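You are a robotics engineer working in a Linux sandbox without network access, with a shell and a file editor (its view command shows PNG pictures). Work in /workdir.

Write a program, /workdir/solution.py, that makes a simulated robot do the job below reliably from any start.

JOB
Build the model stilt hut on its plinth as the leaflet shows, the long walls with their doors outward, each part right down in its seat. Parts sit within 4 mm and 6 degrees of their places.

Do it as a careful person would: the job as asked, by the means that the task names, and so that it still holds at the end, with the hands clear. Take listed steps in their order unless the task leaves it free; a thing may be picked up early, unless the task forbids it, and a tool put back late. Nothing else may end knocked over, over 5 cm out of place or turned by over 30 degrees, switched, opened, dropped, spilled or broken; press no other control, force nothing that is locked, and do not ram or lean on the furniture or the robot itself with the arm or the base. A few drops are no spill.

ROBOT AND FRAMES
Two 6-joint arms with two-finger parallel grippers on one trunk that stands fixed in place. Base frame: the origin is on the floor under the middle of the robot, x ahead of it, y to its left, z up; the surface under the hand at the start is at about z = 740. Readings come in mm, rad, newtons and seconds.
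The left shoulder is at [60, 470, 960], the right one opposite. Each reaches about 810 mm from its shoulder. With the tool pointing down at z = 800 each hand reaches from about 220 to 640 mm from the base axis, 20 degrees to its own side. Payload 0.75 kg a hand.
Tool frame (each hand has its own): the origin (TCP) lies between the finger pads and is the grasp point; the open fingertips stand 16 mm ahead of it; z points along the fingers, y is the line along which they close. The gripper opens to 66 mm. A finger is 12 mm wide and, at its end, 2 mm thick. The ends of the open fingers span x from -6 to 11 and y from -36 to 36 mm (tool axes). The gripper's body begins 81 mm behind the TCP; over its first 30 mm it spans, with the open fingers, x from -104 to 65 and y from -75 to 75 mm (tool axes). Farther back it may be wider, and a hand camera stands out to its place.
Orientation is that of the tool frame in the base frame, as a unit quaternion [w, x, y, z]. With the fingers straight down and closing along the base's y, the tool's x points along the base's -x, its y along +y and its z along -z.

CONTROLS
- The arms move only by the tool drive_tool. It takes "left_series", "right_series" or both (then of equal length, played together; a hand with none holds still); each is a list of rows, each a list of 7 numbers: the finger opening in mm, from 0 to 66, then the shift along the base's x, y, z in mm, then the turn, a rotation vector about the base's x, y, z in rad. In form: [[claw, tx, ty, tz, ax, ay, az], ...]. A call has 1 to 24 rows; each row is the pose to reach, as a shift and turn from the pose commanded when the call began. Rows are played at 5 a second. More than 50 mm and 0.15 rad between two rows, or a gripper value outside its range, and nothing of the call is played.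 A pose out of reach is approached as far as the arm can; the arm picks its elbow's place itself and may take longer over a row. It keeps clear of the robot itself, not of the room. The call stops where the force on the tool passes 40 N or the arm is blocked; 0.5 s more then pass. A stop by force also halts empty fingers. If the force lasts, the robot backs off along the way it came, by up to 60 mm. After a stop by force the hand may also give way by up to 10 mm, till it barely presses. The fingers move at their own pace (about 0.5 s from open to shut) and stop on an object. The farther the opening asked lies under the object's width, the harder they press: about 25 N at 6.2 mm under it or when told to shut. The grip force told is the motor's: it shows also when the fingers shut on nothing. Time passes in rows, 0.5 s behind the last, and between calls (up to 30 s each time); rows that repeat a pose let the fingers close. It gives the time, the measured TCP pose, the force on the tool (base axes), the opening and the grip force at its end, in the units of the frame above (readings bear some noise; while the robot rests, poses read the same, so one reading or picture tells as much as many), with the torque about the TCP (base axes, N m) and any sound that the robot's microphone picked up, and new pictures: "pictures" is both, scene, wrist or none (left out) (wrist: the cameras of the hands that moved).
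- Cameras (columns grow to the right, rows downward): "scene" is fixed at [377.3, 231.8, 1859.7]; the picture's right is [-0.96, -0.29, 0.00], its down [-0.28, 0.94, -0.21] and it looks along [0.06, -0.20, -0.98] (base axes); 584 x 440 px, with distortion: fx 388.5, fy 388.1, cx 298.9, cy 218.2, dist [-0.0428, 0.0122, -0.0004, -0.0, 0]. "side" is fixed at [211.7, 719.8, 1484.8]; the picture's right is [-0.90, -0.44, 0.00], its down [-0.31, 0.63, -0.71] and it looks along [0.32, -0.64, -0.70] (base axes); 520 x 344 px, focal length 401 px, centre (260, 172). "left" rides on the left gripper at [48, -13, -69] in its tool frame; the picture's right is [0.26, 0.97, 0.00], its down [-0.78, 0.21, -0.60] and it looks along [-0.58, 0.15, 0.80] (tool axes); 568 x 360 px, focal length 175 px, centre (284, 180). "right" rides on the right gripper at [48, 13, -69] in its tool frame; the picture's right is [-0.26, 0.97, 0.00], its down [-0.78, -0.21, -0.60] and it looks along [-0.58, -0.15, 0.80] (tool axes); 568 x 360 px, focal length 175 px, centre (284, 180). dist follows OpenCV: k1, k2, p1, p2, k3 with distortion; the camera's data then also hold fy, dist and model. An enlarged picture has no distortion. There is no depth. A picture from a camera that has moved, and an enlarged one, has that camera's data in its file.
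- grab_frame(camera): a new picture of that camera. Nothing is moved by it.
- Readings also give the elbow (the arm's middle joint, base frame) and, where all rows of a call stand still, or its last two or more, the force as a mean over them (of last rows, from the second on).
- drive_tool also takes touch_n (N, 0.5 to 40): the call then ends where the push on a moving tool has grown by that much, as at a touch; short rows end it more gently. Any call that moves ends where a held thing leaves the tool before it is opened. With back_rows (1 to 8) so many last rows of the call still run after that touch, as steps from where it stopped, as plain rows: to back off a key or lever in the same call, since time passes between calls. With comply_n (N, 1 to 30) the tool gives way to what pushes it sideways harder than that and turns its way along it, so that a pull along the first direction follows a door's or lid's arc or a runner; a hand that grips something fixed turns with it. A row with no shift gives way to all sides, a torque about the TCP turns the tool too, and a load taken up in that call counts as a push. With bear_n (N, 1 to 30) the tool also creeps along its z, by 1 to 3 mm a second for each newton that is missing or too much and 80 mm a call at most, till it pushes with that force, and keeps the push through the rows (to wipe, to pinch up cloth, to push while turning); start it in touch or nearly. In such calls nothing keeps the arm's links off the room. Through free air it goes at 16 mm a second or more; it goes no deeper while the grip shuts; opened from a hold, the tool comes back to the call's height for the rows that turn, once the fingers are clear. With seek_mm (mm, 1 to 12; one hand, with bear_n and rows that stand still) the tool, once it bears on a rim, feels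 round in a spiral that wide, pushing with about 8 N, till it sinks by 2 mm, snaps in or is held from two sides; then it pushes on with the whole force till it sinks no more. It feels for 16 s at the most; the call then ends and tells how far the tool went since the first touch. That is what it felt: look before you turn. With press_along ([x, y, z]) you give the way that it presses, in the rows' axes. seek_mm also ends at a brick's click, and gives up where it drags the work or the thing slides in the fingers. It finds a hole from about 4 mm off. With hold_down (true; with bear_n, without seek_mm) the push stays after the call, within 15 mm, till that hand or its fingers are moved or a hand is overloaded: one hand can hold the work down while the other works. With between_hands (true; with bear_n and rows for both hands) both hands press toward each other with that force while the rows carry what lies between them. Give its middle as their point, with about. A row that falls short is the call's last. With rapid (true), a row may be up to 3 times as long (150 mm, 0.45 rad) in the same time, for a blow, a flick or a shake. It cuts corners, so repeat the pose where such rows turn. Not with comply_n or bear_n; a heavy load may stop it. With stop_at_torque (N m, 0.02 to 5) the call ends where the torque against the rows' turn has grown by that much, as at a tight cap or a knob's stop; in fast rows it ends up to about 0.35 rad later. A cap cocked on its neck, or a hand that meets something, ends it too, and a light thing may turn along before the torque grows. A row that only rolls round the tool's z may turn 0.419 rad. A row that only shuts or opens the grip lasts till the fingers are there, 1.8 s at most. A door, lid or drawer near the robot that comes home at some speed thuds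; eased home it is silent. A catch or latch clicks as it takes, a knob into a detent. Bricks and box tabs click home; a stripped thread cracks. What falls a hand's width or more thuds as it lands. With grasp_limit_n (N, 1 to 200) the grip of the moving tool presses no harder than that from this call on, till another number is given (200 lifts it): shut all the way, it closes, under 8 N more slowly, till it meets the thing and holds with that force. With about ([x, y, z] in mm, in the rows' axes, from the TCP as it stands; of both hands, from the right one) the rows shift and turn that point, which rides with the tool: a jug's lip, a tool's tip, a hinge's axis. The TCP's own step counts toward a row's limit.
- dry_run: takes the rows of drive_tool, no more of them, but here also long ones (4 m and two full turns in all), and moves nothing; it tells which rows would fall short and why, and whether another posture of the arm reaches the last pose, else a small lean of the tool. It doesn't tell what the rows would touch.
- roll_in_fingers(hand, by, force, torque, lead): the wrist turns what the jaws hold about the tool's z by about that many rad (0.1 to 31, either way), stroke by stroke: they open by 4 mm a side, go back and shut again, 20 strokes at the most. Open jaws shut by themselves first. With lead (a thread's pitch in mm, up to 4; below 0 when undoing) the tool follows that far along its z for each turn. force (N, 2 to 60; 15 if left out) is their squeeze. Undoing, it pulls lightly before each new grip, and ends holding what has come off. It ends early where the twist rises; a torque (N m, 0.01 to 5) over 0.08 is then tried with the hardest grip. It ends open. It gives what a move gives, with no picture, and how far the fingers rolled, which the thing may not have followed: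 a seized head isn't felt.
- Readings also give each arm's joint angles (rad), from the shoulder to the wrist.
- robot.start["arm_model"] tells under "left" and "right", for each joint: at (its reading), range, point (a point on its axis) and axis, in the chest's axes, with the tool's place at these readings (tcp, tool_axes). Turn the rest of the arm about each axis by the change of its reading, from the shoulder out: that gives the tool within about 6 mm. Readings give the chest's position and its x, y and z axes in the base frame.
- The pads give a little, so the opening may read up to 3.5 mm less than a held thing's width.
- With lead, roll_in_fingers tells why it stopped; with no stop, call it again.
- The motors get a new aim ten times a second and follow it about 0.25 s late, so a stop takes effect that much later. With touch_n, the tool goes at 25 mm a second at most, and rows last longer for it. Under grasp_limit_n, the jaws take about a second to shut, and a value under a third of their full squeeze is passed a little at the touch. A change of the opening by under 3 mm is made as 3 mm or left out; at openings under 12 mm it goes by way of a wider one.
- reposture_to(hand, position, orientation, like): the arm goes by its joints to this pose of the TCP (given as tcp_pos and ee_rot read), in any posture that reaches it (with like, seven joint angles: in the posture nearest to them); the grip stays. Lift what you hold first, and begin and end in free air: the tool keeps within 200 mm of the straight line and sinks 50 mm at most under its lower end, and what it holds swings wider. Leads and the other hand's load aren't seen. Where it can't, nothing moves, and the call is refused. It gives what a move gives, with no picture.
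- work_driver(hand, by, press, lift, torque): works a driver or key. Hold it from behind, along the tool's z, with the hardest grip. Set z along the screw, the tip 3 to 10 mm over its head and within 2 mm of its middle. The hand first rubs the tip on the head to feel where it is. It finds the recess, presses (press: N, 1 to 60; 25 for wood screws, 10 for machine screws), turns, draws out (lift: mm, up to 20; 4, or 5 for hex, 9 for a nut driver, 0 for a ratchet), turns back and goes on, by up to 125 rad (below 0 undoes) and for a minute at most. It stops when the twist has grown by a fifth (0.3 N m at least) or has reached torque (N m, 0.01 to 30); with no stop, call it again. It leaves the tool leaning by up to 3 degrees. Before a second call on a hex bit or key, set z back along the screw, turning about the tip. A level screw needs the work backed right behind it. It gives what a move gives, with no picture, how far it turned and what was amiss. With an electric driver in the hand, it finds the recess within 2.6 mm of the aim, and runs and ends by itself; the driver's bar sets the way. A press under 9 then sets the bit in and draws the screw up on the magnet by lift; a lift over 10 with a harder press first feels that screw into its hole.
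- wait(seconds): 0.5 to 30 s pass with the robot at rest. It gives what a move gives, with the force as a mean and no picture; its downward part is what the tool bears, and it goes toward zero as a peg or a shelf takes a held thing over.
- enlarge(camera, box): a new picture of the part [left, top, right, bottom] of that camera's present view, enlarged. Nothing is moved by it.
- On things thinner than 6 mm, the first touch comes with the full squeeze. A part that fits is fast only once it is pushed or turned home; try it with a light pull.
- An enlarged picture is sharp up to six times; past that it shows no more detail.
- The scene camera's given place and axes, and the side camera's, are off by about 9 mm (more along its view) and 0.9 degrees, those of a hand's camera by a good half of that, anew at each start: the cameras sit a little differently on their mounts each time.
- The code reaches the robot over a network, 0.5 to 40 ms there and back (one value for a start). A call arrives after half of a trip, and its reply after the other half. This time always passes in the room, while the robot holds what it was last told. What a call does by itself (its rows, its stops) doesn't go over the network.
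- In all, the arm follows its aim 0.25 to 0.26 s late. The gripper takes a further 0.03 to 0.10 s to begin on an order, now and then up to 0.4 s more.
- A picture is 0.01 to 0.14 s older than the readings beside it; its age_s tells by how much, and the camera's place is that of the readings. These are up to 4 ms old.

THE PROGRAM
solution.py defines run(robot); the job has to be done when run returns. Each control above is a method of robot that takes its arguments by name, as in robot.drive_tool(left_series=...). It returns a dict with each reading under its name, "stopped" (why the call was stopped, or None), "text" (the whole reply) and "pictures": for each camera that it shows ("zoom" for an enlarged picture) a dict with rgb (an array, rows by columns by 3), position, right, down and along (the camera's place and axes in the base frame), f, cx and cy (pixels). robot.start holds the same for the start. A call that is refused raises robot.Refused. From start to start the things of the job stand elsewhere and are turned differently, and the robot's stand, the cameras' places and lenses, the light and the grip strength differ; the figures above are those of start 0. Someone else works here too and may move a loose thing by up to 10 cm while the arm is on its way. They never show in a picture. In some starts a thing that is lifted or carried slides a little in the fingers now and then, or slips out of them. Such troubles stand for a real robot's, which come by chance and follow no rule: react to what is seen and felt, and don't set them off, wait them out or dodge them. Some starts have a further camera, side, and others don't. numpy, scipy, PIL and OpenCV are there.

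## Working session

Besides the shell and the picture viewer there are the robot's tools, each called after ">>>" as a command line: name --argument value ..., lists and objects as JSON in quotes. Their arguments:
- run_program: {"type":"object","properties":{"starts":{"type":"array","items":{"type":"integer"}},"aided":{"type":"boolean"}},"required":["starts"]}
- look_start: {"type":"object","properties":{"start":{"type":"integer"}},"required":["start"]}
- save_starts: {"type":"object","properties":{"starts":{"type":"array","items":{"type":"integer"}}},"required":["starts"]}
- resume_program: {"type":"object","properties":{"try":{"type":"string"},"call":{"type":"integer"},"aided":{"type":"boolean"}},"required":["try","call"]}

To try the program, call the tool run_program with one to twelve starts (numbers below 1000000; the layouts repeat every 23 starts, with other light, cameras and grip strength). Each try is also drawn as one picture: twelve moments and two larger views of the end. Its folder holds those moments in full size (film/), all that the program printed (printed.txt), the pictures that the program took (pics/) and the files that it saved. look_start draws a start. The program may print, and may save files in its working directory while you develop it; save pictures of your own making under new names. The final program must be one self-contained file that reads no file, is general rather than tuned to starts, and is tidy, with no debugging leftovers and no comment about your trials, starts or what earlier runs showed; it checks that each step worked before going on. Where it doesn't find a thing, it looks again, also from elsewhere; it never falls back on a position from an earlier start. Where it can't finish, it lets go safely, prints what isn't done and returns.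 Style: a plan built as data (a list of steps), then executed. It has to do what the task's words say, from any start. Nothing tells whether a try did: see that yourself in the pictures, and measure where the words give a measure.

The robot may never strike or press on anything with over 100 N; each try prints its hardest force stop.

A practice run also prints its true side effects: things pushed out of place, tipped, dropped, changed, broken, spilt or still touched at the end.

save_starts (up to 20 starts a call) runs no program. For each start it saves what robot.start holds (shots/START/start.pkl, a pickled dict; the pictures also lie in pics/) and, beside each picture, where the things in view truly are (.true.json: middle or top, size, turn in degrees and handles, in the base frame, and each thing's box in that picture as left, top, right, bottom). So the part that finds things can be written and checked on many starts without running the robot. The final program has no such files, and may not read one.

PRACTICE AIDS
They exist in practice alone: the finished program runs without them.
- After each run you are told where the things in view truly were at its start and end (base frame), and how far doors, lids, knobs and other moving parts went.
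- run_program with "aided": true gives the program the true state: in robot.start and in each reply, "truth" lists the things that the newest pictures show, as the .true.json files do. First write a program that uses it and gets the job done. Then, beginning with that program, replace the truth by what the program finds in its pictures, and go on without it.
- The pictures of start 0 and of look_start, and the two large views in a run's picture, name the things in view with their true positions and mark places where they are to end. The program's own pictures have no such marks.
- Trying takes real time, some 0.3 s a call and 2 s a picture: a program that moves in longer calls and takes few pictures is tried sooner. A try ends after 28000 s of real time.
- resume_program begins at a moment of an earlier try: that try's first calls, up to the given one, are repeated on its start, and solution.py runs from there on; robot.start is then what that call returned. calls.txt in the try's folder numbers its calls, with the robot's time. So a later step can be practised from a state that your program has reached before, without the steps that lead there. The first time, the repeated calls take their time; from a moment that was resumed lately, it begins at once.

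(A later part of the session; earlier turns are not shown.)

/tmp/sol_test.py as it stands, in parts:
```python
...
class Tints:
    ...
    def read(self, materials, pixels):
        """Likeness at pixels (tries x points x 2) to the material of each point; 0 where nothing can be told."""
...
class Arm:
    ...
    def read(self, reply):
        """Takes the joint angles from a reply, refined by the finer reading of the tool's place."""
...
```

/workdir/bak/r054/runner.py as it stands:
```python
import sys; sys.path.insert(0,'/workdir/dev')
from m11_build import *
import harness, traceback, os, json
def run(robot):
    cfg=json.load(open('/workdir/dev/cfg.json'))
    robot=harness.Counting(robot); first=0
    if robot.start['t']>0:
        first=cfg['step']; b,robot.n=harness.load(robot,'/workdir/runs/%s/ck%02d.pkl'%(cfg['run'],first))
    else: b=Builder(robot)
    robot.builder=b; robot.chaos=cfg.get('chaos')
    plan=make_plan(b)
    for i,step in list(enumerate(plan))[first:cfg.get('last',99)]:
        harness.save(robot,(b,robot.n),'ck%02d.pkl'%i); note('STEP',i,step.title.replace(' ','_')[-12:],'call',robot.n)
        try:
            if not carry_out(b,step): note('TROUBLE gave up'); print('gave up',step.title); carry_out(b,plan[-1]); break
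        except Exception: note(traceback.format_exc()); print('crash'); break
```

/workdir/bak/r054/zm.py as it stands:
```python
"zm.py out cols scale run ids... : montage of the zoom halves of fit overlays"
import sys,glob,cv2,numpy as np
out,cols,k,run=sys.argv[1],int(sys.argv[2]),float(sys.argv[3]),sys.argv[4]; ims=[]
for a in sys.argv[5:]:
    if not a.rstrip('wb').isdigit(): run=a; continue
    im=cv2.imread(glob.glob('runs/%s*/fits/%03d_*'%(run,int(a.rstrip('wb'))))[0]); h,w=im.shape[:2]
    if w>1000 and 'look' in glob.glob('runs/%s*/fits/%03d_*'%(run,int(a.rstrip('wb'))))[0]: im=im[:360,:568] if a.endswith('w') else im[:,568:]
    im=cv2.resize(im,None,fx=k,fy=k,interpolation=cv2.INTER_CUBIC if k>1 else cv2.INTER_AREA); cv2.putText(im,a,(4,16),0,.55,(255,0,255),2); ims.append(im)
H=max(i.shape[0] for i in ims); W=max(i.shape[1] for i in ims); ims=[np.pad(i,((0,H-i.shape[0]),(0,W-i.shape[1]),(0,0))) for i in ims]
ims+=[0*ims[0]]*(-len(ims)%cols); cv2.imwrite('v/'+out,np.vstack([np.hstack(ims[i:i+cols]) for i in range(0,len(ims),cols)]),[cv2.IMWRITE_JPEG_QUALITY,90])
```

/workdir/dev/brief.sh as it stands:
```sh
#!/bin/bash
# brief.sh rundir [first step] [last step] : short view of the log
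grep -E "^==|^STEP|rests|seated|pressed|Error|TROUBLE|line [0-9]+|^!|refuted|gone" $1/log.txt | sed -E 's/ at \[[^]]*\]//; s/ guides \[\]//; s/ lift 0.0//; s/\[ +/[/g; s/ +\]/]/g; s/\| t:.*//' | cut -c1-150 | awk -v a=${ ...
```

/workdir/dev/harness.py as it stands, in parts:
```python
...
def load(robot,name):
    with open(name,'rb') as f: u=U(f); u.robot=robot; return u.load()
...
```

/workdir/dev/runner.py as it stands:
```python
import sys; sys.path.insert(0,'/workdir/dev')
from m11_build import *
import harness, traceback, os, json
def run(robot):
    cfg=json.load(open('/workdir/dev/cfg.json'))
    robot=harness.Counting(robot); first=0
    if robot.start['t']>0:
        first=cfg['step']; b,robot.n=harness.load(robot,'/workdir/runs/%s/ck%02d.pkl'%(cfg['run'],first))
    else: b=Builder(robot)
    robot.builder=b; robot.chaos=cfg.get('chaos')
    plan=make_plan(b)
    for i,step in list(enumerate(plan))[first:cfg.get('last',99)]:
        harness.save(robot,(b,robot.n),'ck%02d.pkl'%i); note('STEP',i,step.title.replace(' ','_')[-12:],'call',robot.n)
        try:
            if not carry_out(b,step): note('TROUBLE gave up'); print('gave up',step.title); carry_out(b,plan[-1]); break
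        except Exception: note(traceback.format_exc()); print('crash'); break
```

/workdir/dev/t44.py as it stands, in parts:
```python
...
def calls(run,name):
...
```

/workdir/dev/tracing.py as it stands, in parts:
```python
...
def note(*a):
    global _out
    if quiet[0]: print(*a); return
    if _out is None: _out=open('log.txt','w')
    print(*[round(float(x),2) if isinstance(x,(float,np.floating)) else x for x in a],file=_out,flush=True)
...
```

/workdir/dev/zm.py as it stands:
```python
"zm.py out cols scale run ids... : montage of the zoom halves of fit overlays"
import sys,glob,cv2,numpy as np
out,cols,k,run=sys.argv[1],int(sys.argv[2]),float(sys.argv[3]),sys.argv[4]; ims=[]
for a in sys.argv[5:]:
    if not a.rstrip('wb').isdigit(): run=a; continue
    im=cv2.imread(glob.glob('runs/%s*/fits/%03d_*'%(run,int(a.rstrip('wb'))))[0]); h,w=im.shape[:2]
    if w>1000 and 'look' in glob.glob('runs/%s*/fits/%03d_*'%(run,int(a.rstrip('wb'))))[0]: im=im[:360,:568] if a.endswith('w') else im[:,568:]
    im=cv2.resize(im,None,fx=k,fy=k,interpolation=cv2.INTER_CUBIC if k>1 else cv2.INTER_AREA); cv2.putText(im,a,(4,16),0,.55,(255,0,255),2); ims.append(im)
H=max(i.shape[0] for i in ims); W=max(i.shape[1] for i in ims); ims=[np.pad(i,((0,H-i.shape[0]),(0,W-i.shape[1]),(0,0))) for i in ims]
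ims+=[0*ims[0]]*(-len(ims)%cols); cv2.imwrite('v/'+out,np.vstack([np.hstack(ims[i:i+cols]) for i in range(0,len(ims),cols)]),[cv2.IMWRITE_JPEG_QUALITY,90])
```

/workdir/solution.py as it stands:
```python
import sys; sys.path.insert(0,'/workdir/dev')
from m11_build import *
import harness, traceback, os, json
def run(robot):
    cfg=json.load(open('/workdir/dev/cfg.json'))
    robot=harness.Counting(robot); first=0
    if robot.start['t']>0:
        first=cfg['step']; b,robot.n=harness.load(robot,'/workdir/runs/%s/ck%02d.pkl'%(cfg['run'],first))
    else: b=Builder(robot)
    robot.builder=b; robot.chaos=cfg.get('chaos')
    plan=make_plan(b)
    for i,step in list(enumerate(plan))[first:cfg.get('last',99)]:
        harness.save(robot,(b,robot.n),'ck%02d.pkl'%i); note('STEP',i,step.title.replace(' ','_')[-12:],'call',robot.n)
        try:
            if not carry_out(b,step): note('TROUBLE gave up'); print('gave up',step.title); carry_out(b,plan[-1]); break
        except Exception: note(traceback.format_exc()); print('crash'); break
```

```bash
cd /workdir && cat dev/m11_build.py
```

```text
from m10_choose import *
# ---------------------------------------------------------------- the job

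TOUR = [((380, 300, 960), -30, 0, 0), ((420, 120, 950), -45, 25, 80), ((470, 200, 960), 0, 30, -100),
        ((400, 60, 950), -80, 30, 0), ((450, 250, 950), -20, 20, 160)]
SEARCH = [((480, 260, 960), 0, 0, 0), ((480, 260, 960), -90, 0, 0), ((400, 330, 960), 90, 0, 0), ((330, 230, 1000), -40, 0, 180),
          ((470, 60, 1000), -60, 25, 90)]
TALLEST = TABLE_Z + 125
UNWEDGED = 3.5  # how much higher a fingertip stays over the gap between two parts, lest it sticks in it


class Builder:
    def __init__(self, robot):
        self.site = Site(robot)
        self.hands = [Hand(self.site, name) for name in ("left", "right")]
        self.planner, self.stages = Planner(self.site, self.hands), leaflet_stages()
        self.seats, self.hauled = [seat for stage in self.stages for seat in stage], np.eye(4)
        self.laid = self.vain_searches = 0

    def use(self, hand):
        for other in self.hands:
            if other is not hand:
                other.park()
        return hand

    @property
    def loose(self):
        return [part for part in self.site.named(*KIT) if part.parent is not self.site.plinth]

    # ---- finding out where things are

    def survey(self):
        for hand in self.hands:
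            hand.repost(hand.joints(hand.parking))
        self.site.things.clear()
        self.site.first_survey()
        return True

    def calibrate(self, hand):
        self.use(hand).travel(hand.aimed((400, 330, 1000), -20, 0, 0))
        sightings = 0
        for opening in (30, WIDEST):
            hand.set_opening(opening)
            self.site.sight_fingers(hand)
        for view in TOUR:
            hand.travel(hand.aimed(*view))
            sightings += self.site.sight_room(hand)
        return sightings >= 3

    def go_to_see(self, part):
        """Takes a hand to where its camera has a good and new view of a part; tells which, if any."""
        def worth(option):
            hand, tool = option
            camera = Frame(tool @ hand.camera.local)
            shown = Outline(Shot(self.site.lenses[hand.name], camera), [part], self.site.things).weight.sum()
            return shown * min(norm(camera.world[:3, 3] - hand.camera.world[:3, 3]), 70)

        top = np.r_[part.middle[:2], max(part.corners[:, 2].max() + 30, TALLEST)]
        hand, tool = max(self.planner.pointings(top, (0, 40, 90, 150), 50, 10), key=worth, default=(None, None))
        if hand:
            self.use(hand).travel(tool, 50)
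        return hand

    def examine(self):
        """Takes a close look at the doubtful parts and sets aside those that aren't clearly there."""
        for part in [part for part in self.loose if not part.sure]:
            hand = self.go_to_see(part)
            note("== examine", part.name, part.world[:3, 3])  # dev
            if not (hand and hand.behold(part, part.middle, 5.0) and part.support > 0.72):
                note("  refuted")  # dev
                self.site.forget(part)
                self.site.refuted.append(part)

    def take_stock(self):
        """Brings the map up to date: from above and then, for what that doesn't show, with the hands' cameras."""
        site = self.site
        self.use(None)
        tints = site.panorama("scene", site.scene)
        site.follow_plinth(tints)
        site.check(tints)
        site.suspects = [thing for thing in site.suspects if thing.parent is site.plinth]
        for _ in range(3):
            site.complete(tints)
            refuted = len(site.refuted)
            self.examine()
            if len(site.refuted) == refuted:
                break
        for hand, view in itertools.product(self.hands, SEARCH) if self.vain_searches < 3 else ():
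            if not site.whole:
                tool = hand.aimed(*view)
                self.use(hand).travel(lifted(hand, tool, max(hand.intrusion(hand.relief(), tool[None], 12, WIDEST)[0] + 30, 0)), WIDEST)
                note("== search", hand.name, view)  # dev
                if site.sight_room(hand):
                    site.complete(site.panorama(hand.name, Frame(hand.camera.world)), hand.fingers)
                    self.examine()
        site.reinstate()
        self.vain_searches = 0 if site.whole else self.vain_searches + 1

    def empty_hands(self):
        for hand in self.hands:
            hand.set_squeeze(FIRM)
            hand.relax()
            if hand.held:
                hand.feel_down(self.planner.refuge(hand))
            elif hand.opening < hand.width - 2:
                hand.set_opening(hand.width + 8)

    def regroup(self):
        self.empty_hands()
        self.take_stock()

    def find_parts(self):
        self.take_stock()
        return True

    # ---- moving the plinth

    @property
    def origin(self):
        """Where the plinth would stand had the robot not moved it."""
        return self.site.plinth.world @ inverse(self.hauled)

    def clearances(self, rooms, but=()):
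        """Carries that take loose parts out of these rooms."""
        parts = [part for part in self.loose if part.parent is None and part not in but and any(common_area(part, room) for room in rooms)]
        parts.sort(key=lambda part: min(norm(part.middle - room.middle) for room in rooms))
        return (self.planner.aside(part, rooms) for part in parts)

    def slide_plinth(self, hand, point, shift, gap=0.0):
        """Takes a point of the plinth along with a hand that is at it, or so far from it, and keeps count of how far it has gone."""
        plinth, way = self.site.plinth, unit(shift)
        origin, before, start = self.origin, plinth.world, hand.hand.world[:3, 3] + gap * way
        try:
            hand.haul(shift + gap * way)
        finally:
            plinth.local = dragged(before, point, (hand.hand.world[:3, 3] - start) * (1, 1, 0))
            self.hauled = inverse(origin) @ plinth.world
        if gap:
            hand.move(shifted(hand.hand.world, -gap * way), learn=False)
        hand.let_go(plinth)
        self.take_stock()
        self.hauled = inverse(origin) @ plinth.world
        note("  hauled", gap_between(self.origin, plinth.world) * [1, 1, 1, 57, 57, 57])  # dev

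    def drag(self, haul):
        note("== HAUL", haul.hand.name, "cost", haul.cost, "tilt", lean_of(-haul.grasp) / DEG, *haul.place, haul.part.world[:3, 3], yaw_of(haul.part.world) / DEG)  # dev
        self.use(haul.hand).close_on(haul.part, haul.grasp, haul.width, 7.0)
        self.slide_plinth(haul.hand, *haul.place)

    def shove(self, push):
        note("== PUSH", push.hand.name, "cost", push.cost, "tilt", lean_of(-push.grasp) / DEG, push.place)  # dev
        self.use(push.hand).get_beside(push.part, shifted(push.grasp, -8 * unit(push.place @ push.part.world[:3, :3])), WIDEST)
        self.slide_plinth(push.hand, np.zeros(3), push.place, 8.0)

    def draw_plinth_near(self):
        haul = self.planner.nearer(self.origin, self.in_order(self.stages))
        if np.isinf(haul.cost):
            return True
        carries = list(self.clearances(self.planner.swept(*haul.place)))
        if not carries:
            self.drag(haul)
        elif np.isfinite(cheapest(carries).cost):
            self.make(cheapest(carries))
        else:
            raise Trouble("there is no room to draw the plinth nearer")
        return False

    def lay_ready(self):
        """Moves a part early if the hut would later be in the way of taking it or passing it on; tells whether none is left."""
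        for seat, parts, things, cost in self.planner.awkward_seats(self.in_order(self.stages))[:4 * (self.laid < 5)]:
            at_once, by_plinth = (cheapest(carries) for carries in zip(*(self.planner.ready(seat, part, things) for part in parts)))
            note("== ready", seat.label, cost, at_once.cost, by_plinth.cost)  # dev
            if min(at_once.cost, by_plinth.cost + RELAY_COST) < cost - 1:
                self.laid += 1
                if at_once.cost > by_plinth.cost + RELAY_COST:
                    self.make(by_plinth)
                    at_once = self.planner.ready(seat, by_plinth.part, things)[0]
                if np.isfinite(at_once.cost):
                    self.make(at_once)
                return False
        return True

    def return_plinth(self):
        if in_place(self.origin, self.site.plinth.world, 0.94):
            return True
        push = self.planner.homeward(self.origin)
        if np.isinf(push.cost):
            raise Trouble("the plinth can't be taken back")
        self.shove(push)
        return False

    # ---- seating parts

    def guided(self, seat, variant):
        """A seat's place, shifted and turned as the parts that guide it are seen to stand."""
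        if not seat.guides:
            return self.site.plinth.world @ variant
        given = np.array([(x, y, variant[2, 3] + seat.depth) for _, (x, y) in seat.guides])
        seen = np.array([apply(guide.part.local @ inverse(guide.part.home), point) for (guide, _), point in zip(seat.guides, given)])
        turn = rot_z(math.asin(np.cross(unit(given[1] - given[0]), unit(seen[1] - seen[0]))[2]))
        return self.site.plinth.world @ pose((seen.mean(0) - turn @ given.mean(0)) * (1, 1, 0), turn) @ variant

    def insert(self, hand, seat, variant):
        """Sinks the held part into its seat, as deep as the fingers have room for, and lets go once it is seen to be in."""
        part, opening = hand.held, Opening(seat)
        feet = np.array([apply(inverse(variant), (x, y, variant[2, 3])) for _, (x, y) in seat.guides] or [(0, 0, 0)])
        mouth = lambda: raised(self.guided(seat, variant), seat.depth)
        for _ in range(5):
            hand.bring(mouth())
            tool = hand.holding(self.guided(seat, variant))[None]
            (cost,), (least,) = rate_tools(hand, hand.relief(), tool, np.array([hand.width + 5]), seat.depth + 8, seat.spare, 0.4)
            if np.isinf(cost):
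                raise Trouble(f"there is no room to seat the {seat.label} as it is held")
            lift = max(min(least + UNWEDGED, seat.spare) if least > 2 else least, seat.slide)
            hand.align(mouth, feet, 0.8)
            hand.set_squeeze(SOFT if seat.tippy else FIRM)
            place, stop = self.guided(seat, variant), opening.inside if seat.tippy or lift > opening.inside - 2 else lift
            felt = hand.peck(place, feet, opening)
            if felt < opening.inside + 1.5 and stop < opening.inside:
                felt = hand.sink(raised(place @ pose(opening.likeliest()), lift), feet, 1.5 * (lift == 0)) + lift
            hand.check_hold((0.3, 0.5), (2, 4))
            seen = apply(inverse(self.guided(seat, variant)) @ part.world, feet)
            note("  rests", felt, "seen", (seen - feet).round(1).tolist(), "least", least, "lift", lift)  # dev
            too_deep = least > 2 and felt < min(least + 1, lift - 2)
            if max(felt, seen[:, 2].max()) < max(stop + 2, 0.5 * seat.depth) and not too_deep:
                break
            hand.rise(seat.depth - felt + 10)
            hand.set_squeeze(FIRM)
        else:
            raise Trouble(f"the {seat.label} doesn't go in")
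        if seat.tippy:
            hand.sink(raised(place @ pose(opening.likeliest()), lift), feet, 0.0, seat.push)
        hand.release()
        part.parent, part.local, part.home, seat.part = self.site.plinth, variant, variant, part
        self.settle(hand, seat)

    def burdens(self, seat):
        """The filled seats whose parts are guided by this one's or lie over it."""
        return [other for other in self.seats if other.part and (
            seat in dict(other.guides) or other.place[2, 3] > seat.place[2, 3] and common_area(seat.part, other.part) > 400)]

    def unseat(self, seat):
        """Takes the part of a seat, and those on it, for loose ones again."""
        while self.burdens(seat):
            self.unseat(self.burdens(seat)[0])
        seat.part.attach(None)
        seat.part.sure, seat.part = False, None

    def judge(self, hand, seat):
        """Looks at a seated part: how far it is off sideways and how far it stands proud, as shares of what may be."""
        part = seat.part
        part.local = part.home
        support = hand.look(part.middle, part, spread(0.7, 0.7, 1, 1), spread(1, 1.5, 6, 4), spread(5, 8, 8, 10))
        off = abs(twist_between(part.home, part.local)) / (2.2, 2.2, 1.8, 3 * DEG, 3 * DEG, 3 * DEG)
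        off[5] *= part.name != "stilt"
        note("  seated", support, twist_between(part.home, part.local) * [1, 1, 1, 57, 57, 57])  # dev
        return (off[[0, 1, 5]].max(), off[2:5].max()) if support > 0.45 else (np.inf, np.inf)

    def settle(self, hand, seat):
        """Makes sure, from a second side if in doubt, that a part is right down in its seat; presses it home or takes it for loose."""
        part = seat.part
        for leniency, second in ((1.0, False), (1.2, True), (1.4, False), (1.6, True)):
            if second:
                hand = self.go_to_see(part) or hand
            sideways, proud = self.judge(hand, seat)
            if max(sideways, proud) < leniency:
                return
            if leniency == 1.2 and sideways < 1.6 and not seat.tippy:
                top = apply(part.world, (0, 0, seat.top))
                for hand, tool in self.planner.pointings(top + 5 * UP, (0,), 0, 20)[:1]:
                    self.use(hand).press(part, inverse(part.world) @ raised(tool, -5))
        self.unseat(seat)
        raise Trouble(f"the {seat.label} isn't right in its seat")

    def follow_up(self):
        """Sees to the things that a look has found amiss."""
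        site = self.site
        if any(thing.parent is not site.plinth for thing in site.suspects if thing in site.things):
            note("== suspects", [thing.name for thing in site.suspects])  # dev
            self.take_stock()
        for seat in self.seats[::-1]:
            if seat.part in site.suspects:
                note("== suspect", seat.label)  # dev
                self.verify(seat)
        site.suspects.clear()

    def verify(self, seat):
        """Goes to look at a seated part; one that lies under others only has to be there."""
        hand = self.go_to_see(seat.part)
        if hand and not self.burdens(seat):
            self.settle(hand, seat)
        elif hand and np.isinf(self.judge(hand, seat)[0]) and seat.part.vote < -0.3:
            self.unseat(seat)
            raise Trouble(f"the {seat.label} has left its seat")

    def in_order(self, stages):
        """The empty seats of these steps of the leaflet, the farther ones of each first."""
        return [seat for stage in stages for seat in sorted(stage, key=lambda seat: -(self.site.plinth.world @ seat.place)[0, 3]) if not seat.part]

    def due(self):
        """The empty seats of the leaflet's first unfinished step, the parts for them, and the parts that lie on other things."""
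        seats = next(seats for stage in self.stages if (seats := self.in_order([stage])))
        litter = [part for part in self.loose if part.parent is None and part.corners[:, 2].min() > TABLE_Z + 8
                  or common_area(part, self.site.plinth) > 150]
        return seats, [part for part in self.loose if part.name in {seat.kind for seat in seats}], sorted(litter, key=lambda part: -part.middle[2])

    def rake(self):
        """Strokes a part that is due, but can't be carried off, to where there is more room; tells whether there was one."""
        _, wanted, litter = self.due()
        stroke = cheapest(self.planner.stroke(part) for part in litter + wanted if part.parent is None and not self.planner.aside(part).hand)
        if stroke.hand:
            note("== RAKE", stroke.part.name, stroke.hand.name, "cost", stroke.cost, stroke.place)  # dev
            self.use(stroke.hand).get_beside(stroke.part, stroke.grasp, stroke.width)
            stroke.hand.sweep(stroke.place)
            self.site.forget(stroke.part)
            self.take_stock()
        return stroke.hand is not None

    def next_carry(self):
        """The carry that best furthers the leaflet's first unfinished step; what lies on other things goes first."""
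        planner, loose, (seats, wanted, litter) = self.planner, self.loose, self.due()
        fitting = lambda seat, parts: [part for part in parts if part.name == seat.kind]
        hemmed = [part for part in wanted if not planner.takes(part, STANDING, self.hands[0].relief(part), False)]
        around = lambda parts: [Body("room", CLEARING, upright(*part.middle[:2], TABLE_Z)) for part in parts]
        options = itertools.chain(
            (planner.toward(seat, litter) for seat in seats if len(litter) == 1 and fitting(seat, litter)),
            (planner.aside(part) for part in litter),
            (planner.toward(seat, fitting(seat, loose)) for seat in seats),
            self.clearances(around(hemmed), wanted), self.clearances([HANDOVER] + around(wanted), wanted))
        return next((carry for carry in options if np.isfinite(carry.cost)), NO_CARRY)

    def make(self, carry):
        hand = self.use(carry.hand)
        note("==", carry.seat.label if carry.seat else "RELAY " + carry.part.name, hand.name, "cost", carry.cost, "tilt", lean_of(-carry.grasp) / DEG, "at", carry.grasp[:3, 3], "" if np.allclose(carry.grasp, carry.entry) else "LEANED", "" if lean_of(carry.part.world) < 0.1 else "FROM %d TO %d" % (lean_of(carry.part.world) / DEG, lean_of(carry.place) / DEG), "t", max(h.reply["t"] for h in self.hands))  # dev
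        hand.pick(carry.part, carry.grasp, carry.entry, carry.width)
        if carry.seat:
            self.insert(hand, carry.seat, carry.place)
        else:
            hand.put_down(carry.place, carry.tilt)

    def build(self, count):
        """Makes one carry toward having so many parts in their seats; tells whether they are."""
        seated = lambda: sum(seat.part is not None for seat in self.seats) >= count
        self.follow_up()
        if not seated():
            carry = self.next_carry()
            if carry.hand:
                self.make(carry)
            elif not self.rake() and self.draw_plinth_near():
                for part in self.due()[1]:
                    part.sure = False
                raise Trouble(f"no part can be brought to the place of the {self.in_order(self.stages)[0].label}")
        self.follow_up()
        return seated()

    def inspect(self):
        """Looks once more at all that lies on top; tells whether the hut is whole."""
        if not self.build(len(self.seats)):
            return False
        for seat in self.seats:
            if not self.burdens(seat):
                note("== inspect", seat.label)  # dev
                self.verify(seat)
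        self.follow_up()
        return True

    def finish(self):
        self.empty_hands()
        self.use(None)
        return True


Step = collections.namedtuple("Step", "title act arguments")


def make_plan(builder):
    """The steps of the job; each one's act tells whether it is done, and is repeated till it is."""
    plan = [Step("look over the table", builder.survey, ())]
    plan += [Step(f"find out where the {hand.name} hand truly is", builder.calibrate, (hand,)) for hand in builder.hands]
    plan += [Step("find all the parts", builder.find_parts, ()), Step("draw the plinth within reach", builder.draw_plinth_near, ()),
             Step("lay awkward parts ready", builder.lay_ready, ())]
    plan += [Step(f"seat part {i + 1} ({seat.kind})", builder.build, (i + 1,)) for i, seat in enumerate(builder.seats)]
    return plan + [Step("put the plinth back", builder.return_plinth, ()), Step("inspect the hut", builder.inspect, ()),
                   Step("take the hands clear", builder.finish, ())]


def carry_out(builder, step):
    """Repeats a step till it is done, regrouping after any trouble; tells whether it got done."""
    troubles, shaken = 0, False
    for _ in range(30):
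        try:
            if shaken:
                builder.regroup()
            shaken, builder.planner.whim = False, 0.3 * troubles
            if step.act(*step.arguments):
                return True
        except (Trouble, builder.site.robot.Refused) as trouble:
            print(f"{step.title}: {trouble}")
            note("TROUBLE", trouble)  # dev
            troubles, shaken = troubles + 1, bool(builder.site.named("plinth"))
            if troubles > 8:
                break
    return False


def run(robot):
    builder = Builder(robot)
    plan = make_plan(builder)
    for i, step in enumerate(plan):
        if not carry_out(builder, step):
            carry_out(builder, plan[-1])
            print("Not done:", "; ".join(left.title for left in plan[i:-1] or plan[-1:]))
            return
    print("The hut is built.")
```

```bash
cd /workdir && cat dev/harness.py; for s in 142 143 144; do grep -h "STEP 1[123] " runs/061_start$s/log.txt; done; head -5 runs/061_start142/calls.txt; sed -n 347,351p runs/061_start142/calls.txt; nproc
```

```text
"dev runner with checkpoints"
import pickle, glob, os, traceback, time, json
import m3_kit, tracing
class P(pickle.Pickler):
    def persistent_id(s,o):
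        if o is s.robot: return 'robot'
        for k,v in m3_kit.SHAPES.items():
            if o is v: return 'shape:'+k
class U(pickle.Unpickler):
    def persistent_load(s,i): return s.robot if i=='robot' else m3_kit.SHAPES[i[6:]]
def save(robot,obj,name):
    with open(name,'wb') as f: p=P(f); p.robot=robot; p.dump(obj)
def load(robot,name):
    with open(name,'rb') as f: u=U(f); u.robot=robot; return u.load()
class Counting:
    "wraps the robot, counts calls"
    def __init__(s,robot,n=0): s._r=robot; s.n=n; s.start=robot.start; s.Refused=robot.Refused; s.truth=robot.start.get('truth')
    def __getattr__(s,k):
        f=getattr(s._r,k)
        def g(**a):
            if time.time()-tracing.T0>9000: raise RuntimeError('dev time cap')
            s.n+=1; r=spoil(s,k,f,a) or f(**a); record(s,k,a,r); s.truth=r.get('truth',s.truth)
            if r.get('stopped') or 'sound' in r.get('text','') or 'heard' in r.get('text',''): tracing.note('! call',s.n,k,repr(r.get('stopped')),'|',' / '.join(l for l in r['text'].split('\n') if not l.startswith(('left_','right_','chest','t:')))[:300])
            return r
        return g

def record(s,k,a,r):
    keep={n:(v.tolist() if hasattr(v,'tolist') else v) for n,v in r.items() if n.startswith(('left_','right_')) or n in('t','stopped')}
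    b=getattr(s,'builder',None) if 'builder' in s.__dict__ else None
    st={h.name:dict(command=h.command.tolist(),slack=h.slack.state.tolist(),held=h.held and h.held.name) for h in b.hands} if b else None
    with open('calls.jsonl','a') as f: f.write(json.dumps([s.n,k,a,keep,st])+'\n')

def spoil(s,k,f,a):
    "practice only: lets go of a carried part in mid-travel, as a slip does"
    c=s.__dict__.get('chaos')
    if not c or k!='drive_tool': return None
    key=next(x for x in a if x.endswith('_series')); h=next(h for h in s.builder.hands if key.startswith(h.name)); rows=a[key]
    if not h.held or sys._getframe(5).f_code.co_name!='travel' or len(rows)<9 or np.linalg.norm(rows[-1][1:3])<70: return None
    rnd=np.random.default_rng(int(h.reply['t']*10)+s.n+c.get('seed',0))
    if rnd.random()>c.get(h.held.name,c['p']): return None
    i=int(rnd.integers(3,min(13,len(rows)-4))); rows=[list(r) for r in rows[:i+4]]
    for r in rows[i:]: r[0]=min(66,h.width+14)
    f(**{key:rows}); s.n+=1
    r=f(**{key:[[0,0,0,0,0,0,0]]*3}); r['stopped']='CHAOS '+h.held.name
    return r
import sys, numpy as np
import m2_solid; m2_solid.Body.tumbled=False; m2_solid.Body.vote=0.0
STEP 11 art_6_(beam) call 310
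STEP 12 art_7_(deck) call 349
STEP 11 art_6_(beam) call 383
STEP 12 art_7_(deck) call 423
STEP 11 art_6_(beam) call 438
STEP 12 art_7_(deck) call 486
STEP 13 art_8_(deck) call 562
1 2.0 s reposture_to
2 3.6 s reposture_to
3 3.6 s grab_frame
4 3.6 s enlarge
5 3.7 s enlarge
347 376.7 s drive_tool
348 376.8 s grab_frame
349 376.8 s enlarge
350 378.3 s drive_tool
351 383.7 s drive_tool
2
```

```bash
cd /workdir && python3 - <<'E'
s=open('dev/runner.py').read()
s=s.replace("""        first=cfg['step']; b,robot.n=harness.load(robot,'/workdir/runs/%s/ck%02d.pkl'%(cfg['run'],first))
""","""        name,first=harness.match(cfg['runs'],robot.start['t']); note('resumed',name,first)
        b,robot.n=harness.load(robot,'/workdir/runs/%s/ck%02d.pkl'%(name,first))
        if 'steps' in cfg: cfg['last']=first+cfg['steps']
""")
open('dev/runner.py','w').write(s)
open('dev/harness.py','a').write('''

def match(names,t):
    import re
    best=(1e9,)
    for n in names:
        times={int(l.split()[0]):float(l.split()[1]) for l in open('/workdir/runs/%s/calls.txt'%n) if l.split() and l.split()[0].isdigit()}
        for m in re.finditer(r'STEP (\\d+) \\S+ call (\\d+)',open('/workdir/runs/%s/log.txt'%n).read()):
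            if int(m[2]) in times: best=min(best,(abs(times[int(m[2])]-t),n,int(m[1])))
    return best[1:]
''')
E
cp dev/runner.py solution.py; echo '{"runs":["061_start142","061_start143","061_start144"],"steps":2}' > dev/cfg.json; cd dev; python3 -c "
import harness; print(harness.match(['061_start142','061_start143'],376.8))"
```

```text
('061_start142', 12)
```

>>> resume_program --try "061_start142" --call 349

```text
start 142: the program ran to its end; ended at 488 s after 111 calls; force stops 0; side effects: none; picture: runs/062_start142/film.png
truly, at the start (base frame, mm): hut plinth middle [522.0, 49.0, 755.0], turned -85.0 degrees; dark stilt middle [347.0, 284.0, 782.0], turned -94.0 degrees; dark stilt middle [344.0, 238.0, 782.0], turned -94.0 degrees; dark stilt middle [341.0, 192.0, 782.0], turned -94.0 degrees; dark stilt middle [338.0, 146.0, 782.0], turned -94.0 degrees; dark beam middle [562.0, 225.0, 754.0], turned 75.0 degrees; deck board middle [496.0, 537.0, 747.0], turned 170.0 degrees; long wall middle [390.0, -206.0, 768.0], turned 89.0 degrees; white end wall middle [365.0, -49.0, 764.0], turned -156.0 degrees; roof half middle [581.0, -177.0, 762.0], turned 93.0 degrees; white railing middle [326.0, -232.0, 756.0], turned -19.0 degrees; dark beam middle [694.0, 356.0, 754.0], turned 132.0 degrees; deck board middle [481.0, 399.0, 747.0], turned -5.0 degrees; long wall middle [427.0, -170.0, 768.0], turned -87.0 degrees; white end wall middle [476.0, -260.0, 764.0], turned 26.0 degrees; roof half middle [613.0, -284.0, 762.0], turned -95.0 degrees
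truly, at the end (base frame, mm): hut plinth middle [522.0, 49.0, 755.0], turned -85.0 degrees; dark stilt middle [503.0, 95.0, 784.0], turned 154.0 degrees; dark stilt middle [511.0, 11.0, 784.0], turned 170.0 degrees; dark stilt middle [587.0, 102.0, 784.0], turned -176.0 degrees; dark stilt middle [594.0, 19.0, 784.0], turned -161.0 degrees; dark beam middle [545.0, 98.0, 826.0], turned 95.0 degrees; deck board middle [577.0, 59.0, 833.0], turned -84.0 degrees; long wall middle [390.0, -206.0, 768.0], turned 89.0 degrees; white end wall middle [365.0, -49.0, 764.0], turned -156.0 degrees; roof half middle [581.0, -177.0, 762.0], turned 93.0 degrees; white railing middle [326.0, -232.0, 756.0], turned -19.0 degrees; dark beam middle [553.0, 15.0, 826.0], turned 95.0 degrees; deck board middle [520.0, 54.0, 833.0], turned 95.0 degrees; long wall middle [427.0, -170.0, 768.0], turned -87.0 degrees; white end wall middle [476.0, -260.0, 764.0], turned 26.0 degrees; roof half middle [613.0, -284.0, 762.0], turned -95.0 degrees
seat part 7 (deck): the deck isn't where it was
```

>>> resume_program --try "061_start143" --call 423

```text
start 143: the program ran to its end; ended at 563 s after 89 calls; force stops 0; side effects: none; picture: runs/063_start143/film.png
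truly, at the start (base frame, mm): hut plinth middle [531.0, 44.0, 755.0], turned -93.0 degrees; dark stilt middle [347.0, 324.0, 782.0], turned -96.0 degrees; dark stilt middle [342.0, 279.0, 782.0], turned -96.0 degrees; dark stilt middle [337.0, 233.0, 782.0], turned -96.0 degrees; dark stilt middle [333.0, 187.0, 782.0], turned -96.0 degrees; dark beam middle [522.0, 235.0, 754.0], turned -51.0 degrees; deck board middle [622.0, 494.0, 747.0], turned 69.0 degrees; long wall middle [344.0, -233.0, 768.0], turned -95.0 degrees; white end wall middle [507.0, -139.0, 764.0], turned -71.0 degrees; roof half middle [338.0, -74.0, 762.0], turned 102.0 degrees; white railing middle [643.0, -389.0, 756.0], turned -43.0 degrees; dark beam middle [355.0, 43.0, 754.0], turned -45.0 degrees; deck board middle [489.0, 436.0, 747.0], turned -94.0 degrees; long wall middle [451.0, -160.0, 768.0], turned -84.0 degrees; white end wall middle [400.0, -224.0, 764.0], turned 84.0 degrees; roof half middle [677.0, -248.0, 762.0], turned -86.0 degrees
truly, at the end (base frame, mm): hut plinth middle [531.0, 44.0, 755.0], turned -93.0 degrees; dark stilt middle [603.0, 87.0, 784.0], turned -18.0 degrees; dark stilt middle [515.0, 7.0, 784.0], turned -15.0 degrees; dark stilt middle [520.0, 91.0, 784.0], turned 161.0 degrees; dark stilt middle [599.0, 3.0, 784.0], turned -168.0 degrees; dark beam middle [562.0, 89.0, 826.0], turned -93.0 degrees; deck board middle [531.0, 48.0, 833.0], turned -93.0 degrees; long wall middle [344.0, -233.0, 768.0], turned -95.0 degrees; white end wall middle [507.0, -139.0, 764.0], turned -71.0 degrees; roof half middle [338.0, -74.0, 762.0], turned 102.0 degrees; white railing middle [643.0, -389.0, 756.0], turned -43.0 degrees; dark beam middle [558.0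, 5.0, 826.0], turned -93.0 degrees; deck board middle [588.0, 45.0, 833.0], turned 87.0 degrees; long wall middle [421.0, -149.0, 768.0], turned 98.0 degrees; white end wall middle [400.0, -224.0, 764.0], turned 84.0 degrees; roof half middle [552.0, -355.0, 762.0], turned -29.0 degrees
```

>>> resume_program --try "061_start144" --call 486

```text
start 144: the program ran to its end; ended at 608 s after 86 calls; force stops 0; side effects: none; picture: runs/064_start144/film.png
truly, at the start (base frame, mm): hut plinth middle [541.0, -27.0, 755.0], turned -93.0 degrees; dark stilt middle [375.0, 240.0, 782.0], turned -91.0 degrees; dark stilt middle [375.0, 194.0, 782.0], turned -91.0 degrees; dark stilt middle [374.0, 148.0, 782.0], turned -91.0 degrees; dark stilt middle [374.0, 102.0, 782.0], turned -91.0 degrees; dark beam middle [352.0, 5.0, 754.0], turned 54.0 degrees; deck board middle [734.0, 264.0, 747.0], turned -21.0 degrees; long wall middle [356.0, -218.0, 768.0], turned -101.0 degrees; white end wall middle [510.0, -187.0, 764.0], turned -129.0 degrees; roof half middle [610.0, -200.0, 762.0], turned -90.0 degrees; white railing middle [593.0, -435.0, 756.0], turned -166.0 degrees; dark beam middle [483.0, 204.0, 754.0], turned 167.0 degrees; deck board middle [490.0, 446.0, 747.0], turned -58.0 degrees; long wall middle [414.0, -233.0, 768.0], turned -95.0 degrees; white end wall middle [539.0, -273.0, 764.0], turned -75.0 degrees; roof half middle [473.0, -478.0, 762.0], turned -178.0 degrees
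truly, at the end (base frame, mm): hut plinth middle [504.0, -35.0, 755.0], turned -85.0 degrees; dark stilt middle [486.0, 10.0, 784.0], turned 169.0 degrees; dark stilt middle [493.0, -74.0, 784.0], turned -176.0 degrees; dark stilt middle [570.0, 17.0, 784.0], turned -165.0 degrees; dark stilt middle [576.0, -67.0, 784.0], turned -131.0 degrees; dark beam middle [535.0, -70.0, 826.0], turned 95.0 degrees; deck board middle [502.0, -31.0, 833.0], turned -85.0 degrees; long wall middle [356.0, -218.0, 768.0], turned -101.0 degrees; white end wall middle [510.0, -187.0, 764.0], turned -129.0 degrees; roof half middle [610.0, -200.0, 762.0], turned -90.0 degrees; white railing middle [593.0, -435.0, 756.0], turned -166.0 degrees; dark beam middle [528.0, 13.0, 826.0], turned -86.0 degrees; deck board middle [560.0, -27.0, 833.0], turned -85.0 degrees; long wall middle [414.0, -233.0, 768.0], turned -95.0 degrees; white end wall middle [539.0, -273.0, 764.0], turned -75.0 degrees; roof half middle [473.0, -478.0, 762.0], turned -178.0 degrees
```

```bash
cd /workdir; for r in 062_start142 063_start143 064_start144; do echo == $r; grep -E "STEP|TROUBLE|planks|OVERT|^==|seated|! call|resumed" runs/$r/log.txt | cut -c1-200; done; cat dev/br2.sh
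```

```text
== 062_start142
resumed 061_start142 12
STEP 12 art_7_(deck) call 349
== back deck board left cost 3.03 tilt 40.0 at [17.27  0.   15.16]   t 376.7
TROUBLE the deck isn't where it was
== back deck board left cost 2.92 tilt 32.0 at [-27.14   0.    16.17]   t 398.6
  planks True 16 [0.218, 0.259, 0.276]
  planks True 16 [0.265, 0.28, 0.296]
  seated 0.89 [ 0.16  0.34  0.22  0.04 -0.46  0.67]
STEP 13 art_8_(deck) call 415
== front deck board left cost 3.52 tilt 23.0 at [ 4.97  0.   16.96]   t 447.4
  planks True 16 [0.195, 0.223, 0.264]
  planks True 16 [0.211, 0.247, 0.264]
  seated 0.97 [ 0.34 -0.12  0.02 -0.07  0.26 -0.2 ]
== 063_start143
resumed 061_start143 12
STEP 12 art_7_(deck) call 423
== back deck board left cost 4.94 tilt 51.0 at [-26.16   0.    16.98]   t 468.6
  planks True 16 [0.148, 0.205, 0.249]
  planks True 16 [0.125, 0.142, 0.181]
  seated 0.76 [ 0.19  0.54  0.48 -0.12 -0.15  0.27]
STEP 13 art_8_(deck) call 471
== front deck board left cost 4.09 tilt 32.0 at [-16.54   0.    16.17]   t 521.7
  planks True 16 [0.202, 0.214, 0.221]
  planks True 16 [0.194, 0.226, 0.256]
  seated 0.95 [ 0.18  0.08  0.22 -0.02  0.05  0.05]
== 064_start144
resumed 061_start144 12
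STEP 12 art_7_(deck) call 486
== back deck board left cost 4.01 tilt 51.0 at [26.16  0.   16.98]   t 530.5
  planks True 16 [0.132, 0.171, 0.214]
  planks True 16 [0.097, 0.148, 0.189]
  seated 0.81 [ 0.01 -0.31  0.71 -0.18  0.21  0.11]
STEP 13 art_8_(deck) call 528
== front deck board left cost 5.42 tilt 40.0 at [24.81  0.   18.18]   t 569.7
  planks True 16 [0.171, 0.23, 0.257]
  planks True 16 [0.157, 0.184, 0.253]
  seated 0.66 [ 0.35  0.28  0.38 -0.26 -0.04  0.06]
#!/bin/bash
bash dev/brief.sh runs/$1 $2 $3 | sed -E "s/\| (left|right) joints[^|]*//g; s/drive_tool//g; s/ cost [0-9.]*//g; s/ tilt [0-9.]*//g; s/ t [0-9.]+//g; s/\|TROUBLE the [a-z]+ has slipped out of the fingers//g; s/\| rests [^|]*//g; s/(seated [0-9.]+) \[[^]]*\]/\1/g; s/([0-9]{2,3})\.[0-9]+/\1/g; s/ +/ /g"
```

```bash
cd /workdir && sed -n 1,40p runs/062_start142/log.txt | cut -c1-220; echo; grep -n "STEP 1[678] " runs/061_start160/log.txt
```

```text
resumed 061_start142 12
STEP 12 art_7_(deck) call 349
== back deck board left cost 3.03 tilt 40.0 at [17.27  0.   15.16]   t 376.7
  alone 0.52 [  3.36 -26.     0.01  -0.     0.01   0.21]
  alone 0.11 [ 3.78 -1.64 -0.   -0.    0.   -2.27]
  alone 0.07 [  1.56 -12.49  -4.05   6.57   1.35 -12.76]
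  #1 look t336
  each []
  look deck [  0.53 317.84] vote 0.85 all [ 0.94 97.72] bias [-0.19  0.55  0.32 -0.06 -0.01 -0.02] sd [1.14 1.02 0.05 0.05 0.05 0.32]
TROUBLE the deck isn't where it was
  plinth 1.69 [-0.58  0.33 -0.   -0.01 -0.   -0.21]
  gone deck [508.56 556.52 740.  ] 0.56
deck [(1.79, 448, 569, 748, 0, 'r'), (1.78, 448, 569, 748, 0, 'r'), (1.57, 445, 564, 748, 164, 'r')]
  #2 review t355
== back deck board left cost 2.92 tilt 32.0 at [-27.14   0.    16.17]   t 398.6
  alone 0.96 [-2.16  0.37  0.04 -0.01  0.    0.21]
  #3 look t364
  each []
  look deck [  0.97 391.56] vote 0.97 all [ 0.77 29.04] bias [-0.01 -0.05  0.46  0.01 -0.02  0.05] sd [1.07 1.07 0.05 0.05 0.05 0.29]
  planks True 16 [0.218, 0.259, 0.276]
  hover 0.98 8.64
  hover 0.95 3.55
  hover 0.7 -0.21
  alone 0.97 [ 0.2   0.37 -0.01  0.   -0.01  0.04]
  #4 look t369
  each []
  look deck [  0.97 390.68] vote 0.98 all [0. 0.] bias [ 0.03  0.12  0.22  0.03 -0.1   0.07] sd [0.95 0.95 0.05 0.05 0.05 0.31]
  planks True 16 [0.265, 0.28, 0.296]
  hover 1.45 4.57
  hover 1.62 1.4
  hover 0.94 0.26
  lower 4.26 [-0.45 -0.35  5.79] [ 0.62 -0.6  -0.66] [-3.3  0.2  3.6] None
  lower 1.26 [-1.3  -0.51  1.08] [ 0.61 -0.32 -0.75] [-9.7 -1.5  3.5] None
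  lower -0.24 [-1.02 -0.41  0.93] [ 0.62 -0.33 -0.74] [-9.  -1.3  4.4] None
  lower -1.74 [-1.1  -0.53 -0.57] [ 0.57 -0.3  -0.77] [-9.4 -1.   7.2] None
  gripped 55.0 56.3 [-0.03 -2.02  1.04 -0.02 -0.    0.02]
  alone 0.93 [-0.06 -0.01  0.03  0.06  0.11  0.41]
  #5 look t387
  each []
  look deck [  0.93 370.76] vote 0.96 all [  0.94 357.2 ] bias [ 0.96 -0.93 -0.57  0.04  0.26 -0.07] sd [0.17 0.05 0.15 0.48 0.21 0.09]

980:STEP 16 art_11_(end) call 824
1331:STEP 17 art_12_(end) call 1118
1384:STEP 18 13_(railing) call 1159
```

```bash
cd /workdir && awk '/STEP 16 /{p=1} /TROUBLE/{if(p){print; n++; if(n>1) exit}} p' runs/061_start160/log.txt | cut -c1-230 | grep -v "hover\|alone" | head -90
```

```text
STEP 16 art_11_(end) call 824
== left end wall left cost 3.26 tilt 40.0 at [ 0.    3.61 50.98]   t 862.3
  #109 look t1068
  each [('wall', True, 0.45, 15)]
  look end [  0.89 128.12] vote -0.29 all [  0.91 456.88] bias [ 0.31  0.    0.48  0.02 -0.02 -0.07] sd [0.72 0.84 0.05 0.05 0.05 0.34]
  #110 look t1071
  each [('deck', True, 0.55, 23)]
  look end [  0.88 131.24] vote -0.27 all [  0.91 411.96] bias [ 0.3   0.01  0.42  0.06 -0.01 -0.08] sd [0.66 0.75 0.05 0.05 0.05 0.32]
  lower 5.36 [ 0.16 -0.77  6.25] [-0.09 -0.66  0.44] [-5.1  8.6  4.1] None
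  lower 2.36 [ 0.81 -1.27  4.92] [-0.3  -0.8   0.51] [-2.4  3.1  4. ] None
  lower -0.0 [ 0.36 -0.22  0.18] [ 0.05 -0.72  0.46] [-4.2  6.2  4.1] None
  gripped 12.8 13.9 [-1.43 -0.51  0.08 -0.01 -0.01  0.  ]
  #111 look t1084
  each []
  look end [  0.91 200.  ] vote 0.72 all [  0.84 527.64] bias [ 0.52 -0.11  0.09 -0.02 -0.06  0.01] sd [0.09 0.2  0.25 0.38 0.19 0.22]
  in hand [ 0.24 -1.51  0.31 -1.01 -0.22 -0.44]
  #112 look t1088
  each []
  look end [  0.91 205.  ] vote 0.75 all [  0.85 652.96] bias [ 0.39 -0.44  0.25  0.01 -0.14  0.08] sd [0.07 0.16 0.2  0.31 0.15 0.17]
  in hand [ 0.23 -1.56  0.28 -0.97 -0.18 -0.45]
  lower 6.66 [ 0.06 -0.78  6.43] [0.88 0.98 0.37] [-10.5  10.5  -0.8] None
  lower 3.48 [1.07 0.29 4.97] [0.98 0.91 0.87] [-1.3  2.1  3.7] None
  lower 0.48 [1.03 0.32 4.86] [0.99 0.91 0.86] [-2.1  1.5  3. ] None
  peck [0. 0.] [ 0.48 -0.9  47.67] 47.71
  lower 3.11 [-1.1  -0.43  2.49] [-0.15 -0.01 -0.18] [ 17.3 -17.5  -0.4] None
  lower -0.0 [-0.87 -0.21 -1.91] [-0.29 -0.23 -0.01] [ 13.3 -14.9  -0.3] None
  peck [0.   0.67] [-0.45  1.49 40.89] 40.87
  lower 17.87 [-0.56 -0.32 18.51] [-0.46 -0.41 -0.06] [ 12.4 -12.5   0.3] None
  lower 14.87 [-0.09 -0.92 17.81] [-0.63 -0.63 -0.06] [  9.5 -11.1   1.4] None
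  lower 11.87 [-1.35 -0.97  8.73] [-0.71 -0.59 -0.58] [ 14.  -14.5  -1.6] None
  lower 5.69 [-0.85 -1.01  6.47] [-0.91 -0.82 -0.45] [ 10.9 -12.2  -0.5] None
  lower 2.69 [-1.41 -0.57  2.76] [-0.94 -0.82 -0.46] [ 11.7 -12.1   0.1] None
  lower -0.0 [-1.28 -0.67  0.17] [-1.2  -0.99 -0.4 ] [ 11.1 -12.2  -0.1] None
  #113 look t1126
  each [('wall', True, 0.52, 597)]
  look end [  0.96 101.52] vote 0.68 all [   0.68 1027.96] bias [ 0.26 -0.11  0.9  -0.09 -0.09  0.35] sd [0.14 0.44 0.22 0.45 0.22 0.2 ]
  in hand [ 0.21 -1.71  0.21 -0.99 -0.18 -0.38]
  rests 20.08 seen [[-0.1, -1.0, 19.1], [-0.7, -1.0, 20.3]] least 6.91 lift 20.0
  #114 look t1137
  each [('wall', True, 0.17, 325)]
  look end [  0.92 151.88] vote 0.83 all [  0.6  859.28] bias [ 0.4  -0.4   0.22 -0.15 -0.08  0.19] sd [0.41 1.04 0.49 0.6  0.44 0.35]
  seated 0.92 [-0.48  7.29 13.71  1.85 -2.24  2.07]
  #115 look t1142
  each [('wall', True, 0.32, 301)]
  look end [  0.97 266.32] vote 0.9 all [  0.71 928.92] bias [ 0.69  0.43  0.53  0.13 -0.14 -0.08] sd [0.39 0.4  0.5  0.41 0.34 0.47]
  seated 0.97 [ 0.76  1.46 10.52  0.51 -2.22  0.73]
  #116 look t1147
  each [('wall', True, 0.32, 364)]
  look end [  0.99 176.52] vote 0.84 all [  0.63 936.72] bias [ 0.48 -0.16  0.11 -0.1  -0.01  0.1 ] sd [0.31 0.56 0.53 0.52 0.33 0.32]
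  lower 11.89 [-0.11 -0.05 11.17] [-0.94  0.29 -0.68] [ 13.3 -12.1  -0.3] None
  lower 8.08 [ 0.68 -0.39 11.1 ] [-1.54 -0.5  -0.58] [12.8 -8.9  1.4] None
  lower 5.08 [ 0.99 -0.41 10.05] [-1.5  -0.84 -0.4 ] [-8.3  6.6  5.9] None
  lower 2.08 [ 2.06 -1.73  9.96] [-1.88 -1.15 -0.36] [-2.7  3.2  7.2] None
  pressed 10.92 9.58
  #117 look t1177
  each [('wall', True, 0.45, 444)]
  look end [  0.98 174.4 ] vote 0.83 all [   0.65 1061.8 ] bias [ 0.62  0.15  0.4  -0.06 -0.15  0.22] sd [0.33 0.78 0.59 0.6  0.36 0.35]
  seated 0.98 [ 0.57  1.25  7.8   1.31 -2.19  1.5 ]
  #118 look t1182
  each [('wall', True, 0.63, 780)]
  look end [  0.96 258.16] vote 0.87 all [   0.72 1405.68] bias [ 0.99  0.02  0.84 -0.03 -0.24  0.1 ] sd [0.3  0.46 0.39 0.38 0.31 0.33]
  seated 0.96 [ 0.59  0.    6.12  1.26 -2.44  1.16]
TROUBLE the left end wall isn't right in its seat
TROUBLE the left end wall isn't right in its seat
  plinth 1.42 [ 0.44 -0.37 -0.   -0.    0.   -0.11]
  #119 review t1193
== examine end [591.62  44.95 839.58]
  #120 look t1198
  each [('wall', True, 0.34, 571)]
  look end [  0.97 278.8 ] vote 0.91 all [   0.63 1202.64] bias [ 0.73  0.04  0.31 -0.01 -0.24 -0.13] sd [0.82 0.86 0.47 0.37 0.33 0.44]
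== suspect front long wall
  #121 look t1202
  each []
  look wall [  0.89 803.88] vote 0.91 all [  0.87 793.56] bias [ 0.71 -0.26  0.83  0.03 -0.28 -0.24] sd [0.34 0.28 0.32 0.23 0.23 0.24]
  seated 0.89 [ 0.26  0.28  0.22  5.6  -0.2   0.53]
  #122 look t1209
  each []
  look wall [  0.89 954.92] vote 0.82 all [  0.83 768.8 ] bias [ 0.54 -0.14  0.04 -0.19 -0.19  0.05] sd [0.29 0.26 0.33 0.22 0.2  0.2 ]
  seated 0.89 [-0.01 -0.19  1.02  5.52  0.01  0.27]
  #123 look t1216
  each []
  look wall [  0.82 180.64] vote 0.13 all [  0.86 648.4 ] bias [ 0.43 -0.2   0.12 -0.19 -0.14 -0.1 ] sd [0.39 0.39 0.53 0.41 0.38 0.2 ]
  lower -0.45 [ 0.54 -0.08  1.66] [-0.49  0.25 -0.2 ] [ 4.8 -4.5  5.7] None
  lower -1.95 [ 0.52 -0.33  1.89] [-0.59  0.18 -0.47] [-1.1  1.1  3.7] None
  lower -3.45 [ 0.69 -0.34  1.6 ] [-0.67  0.03 -0.64] [-5.7  4.3  3. ] None
  lower -4.95 [ 0.81 -0.37  1.46] [-0.67  0.03 -0.63] [-3.6  2.4  4.6] None
  pressed 0.24 1.37
  #124 look t1233
  each []
  look wall [  0.81 289.32] vote 0.67 all [  0.87 609.04] bias [ 0.31 -0.36  0.66 -0.15 -0.02 -0.07] sd [0.36 0.33 0.35 0.32 0.27 0.18]
```

```bash
cd /workdir && python3 dev/zm.py a.jpg 3 0.9 061_start160 112 113 114 115 118 121 && awk '/STEP 16 /{p=1} /STEP 17 /{exit} p' runs/061_start160/log.txt | grep -E "TROUBLE|^==|seated|rests|peck|pressed" | cut -c1-200
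```

```text
== left end wall left cost 3.26 tilt 40.0 at [ 0.    3.61 50.98]   t 862.3
  peck [0. 0.] [ 0.48 -0.9  47.67] 47.71
  peck [0.   0.67] [-0.45  1.49 40.89] 40.87
  rests 20.08 seen [[-0.1, -1.0, 19.1], [-0.7, -1.0, 20.3]] least 6.91 lift 20.0
  seated 0.92 [-0.48  7.29 13.71  1.85 -2.24  2.07]
  seated 0.97 [ 0.76  1.46 10.52  0.51 -2.22  0.73]
  pressed 10.92 9.58
  seated 0.98 [ 0.57  1.25  7.8   1.31 -2.19  1.5 ]
  seated 0.96 [ 0.59  0.    6.12  1.26 -2.44  1.16]
TROUBLE the left end wall isn't right in its seat
== examine end [591.62  44.95 839.58]
== suspect front long wall
  seated 0.89 [ 0.26  0.28  0.22  5.6  -0.2   0.53]
  seated 0.89 [-0.01 -0.19  1.02  5.52  0.01  0.27]
  pressed 0.24 1.37
  seated 0.81 [-0.25 -0.89  0.23  4.7  -0.04  0.26]
  seated 0.91 [-0.15 -0.58  0.94  5.22  0.08  0.31]
TROUBLE the front long wall isn't right in its seat
== examine wall [553.88   9.49 834.46]
== RELAY end left cost 5.13 tilt 40.0 at [ 0.    3.61 50.98]   t 995.6
  rests -0.09
== front long wall right cost 2.15 tilt 40.0 at [ 6.67  0.   39.76]   t 1038.5
  peck [0. 0.] [0.27 0.37 5.02] 5.04
  rests 1.61 seen [[-1.2, 1.0, 1.2], [-1.2, -0.2, -0.1]] least 0.0 lift 0.0
  seated 0.88 [ 0.15 -0.01  0.83  0.64  0.43 -0.12]
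== left end wall left cost 2.92 tilt 40.0 at [ 0.    6.67 38.96]   t 1083.0
  peck [0. 0.] [-0.11  1.17 42.87] 42.93
  rests 29.51 seen [[-0.5, -1.1, 28.9], [-0.3, -1.1, 29.7]] least 19.22 lift 22.72
  peck [0. 0.] [-0.32  0.36 43.28] 43.29
  rests 21.32 seen [[-0.8, -0.5, 21.3], [-0.2, -0.5, 20.6]] least 19.4 lift 22.9
  seated 0.94 [-0.07  0.35  0.38 -0.5  -0.81  0.24]
```

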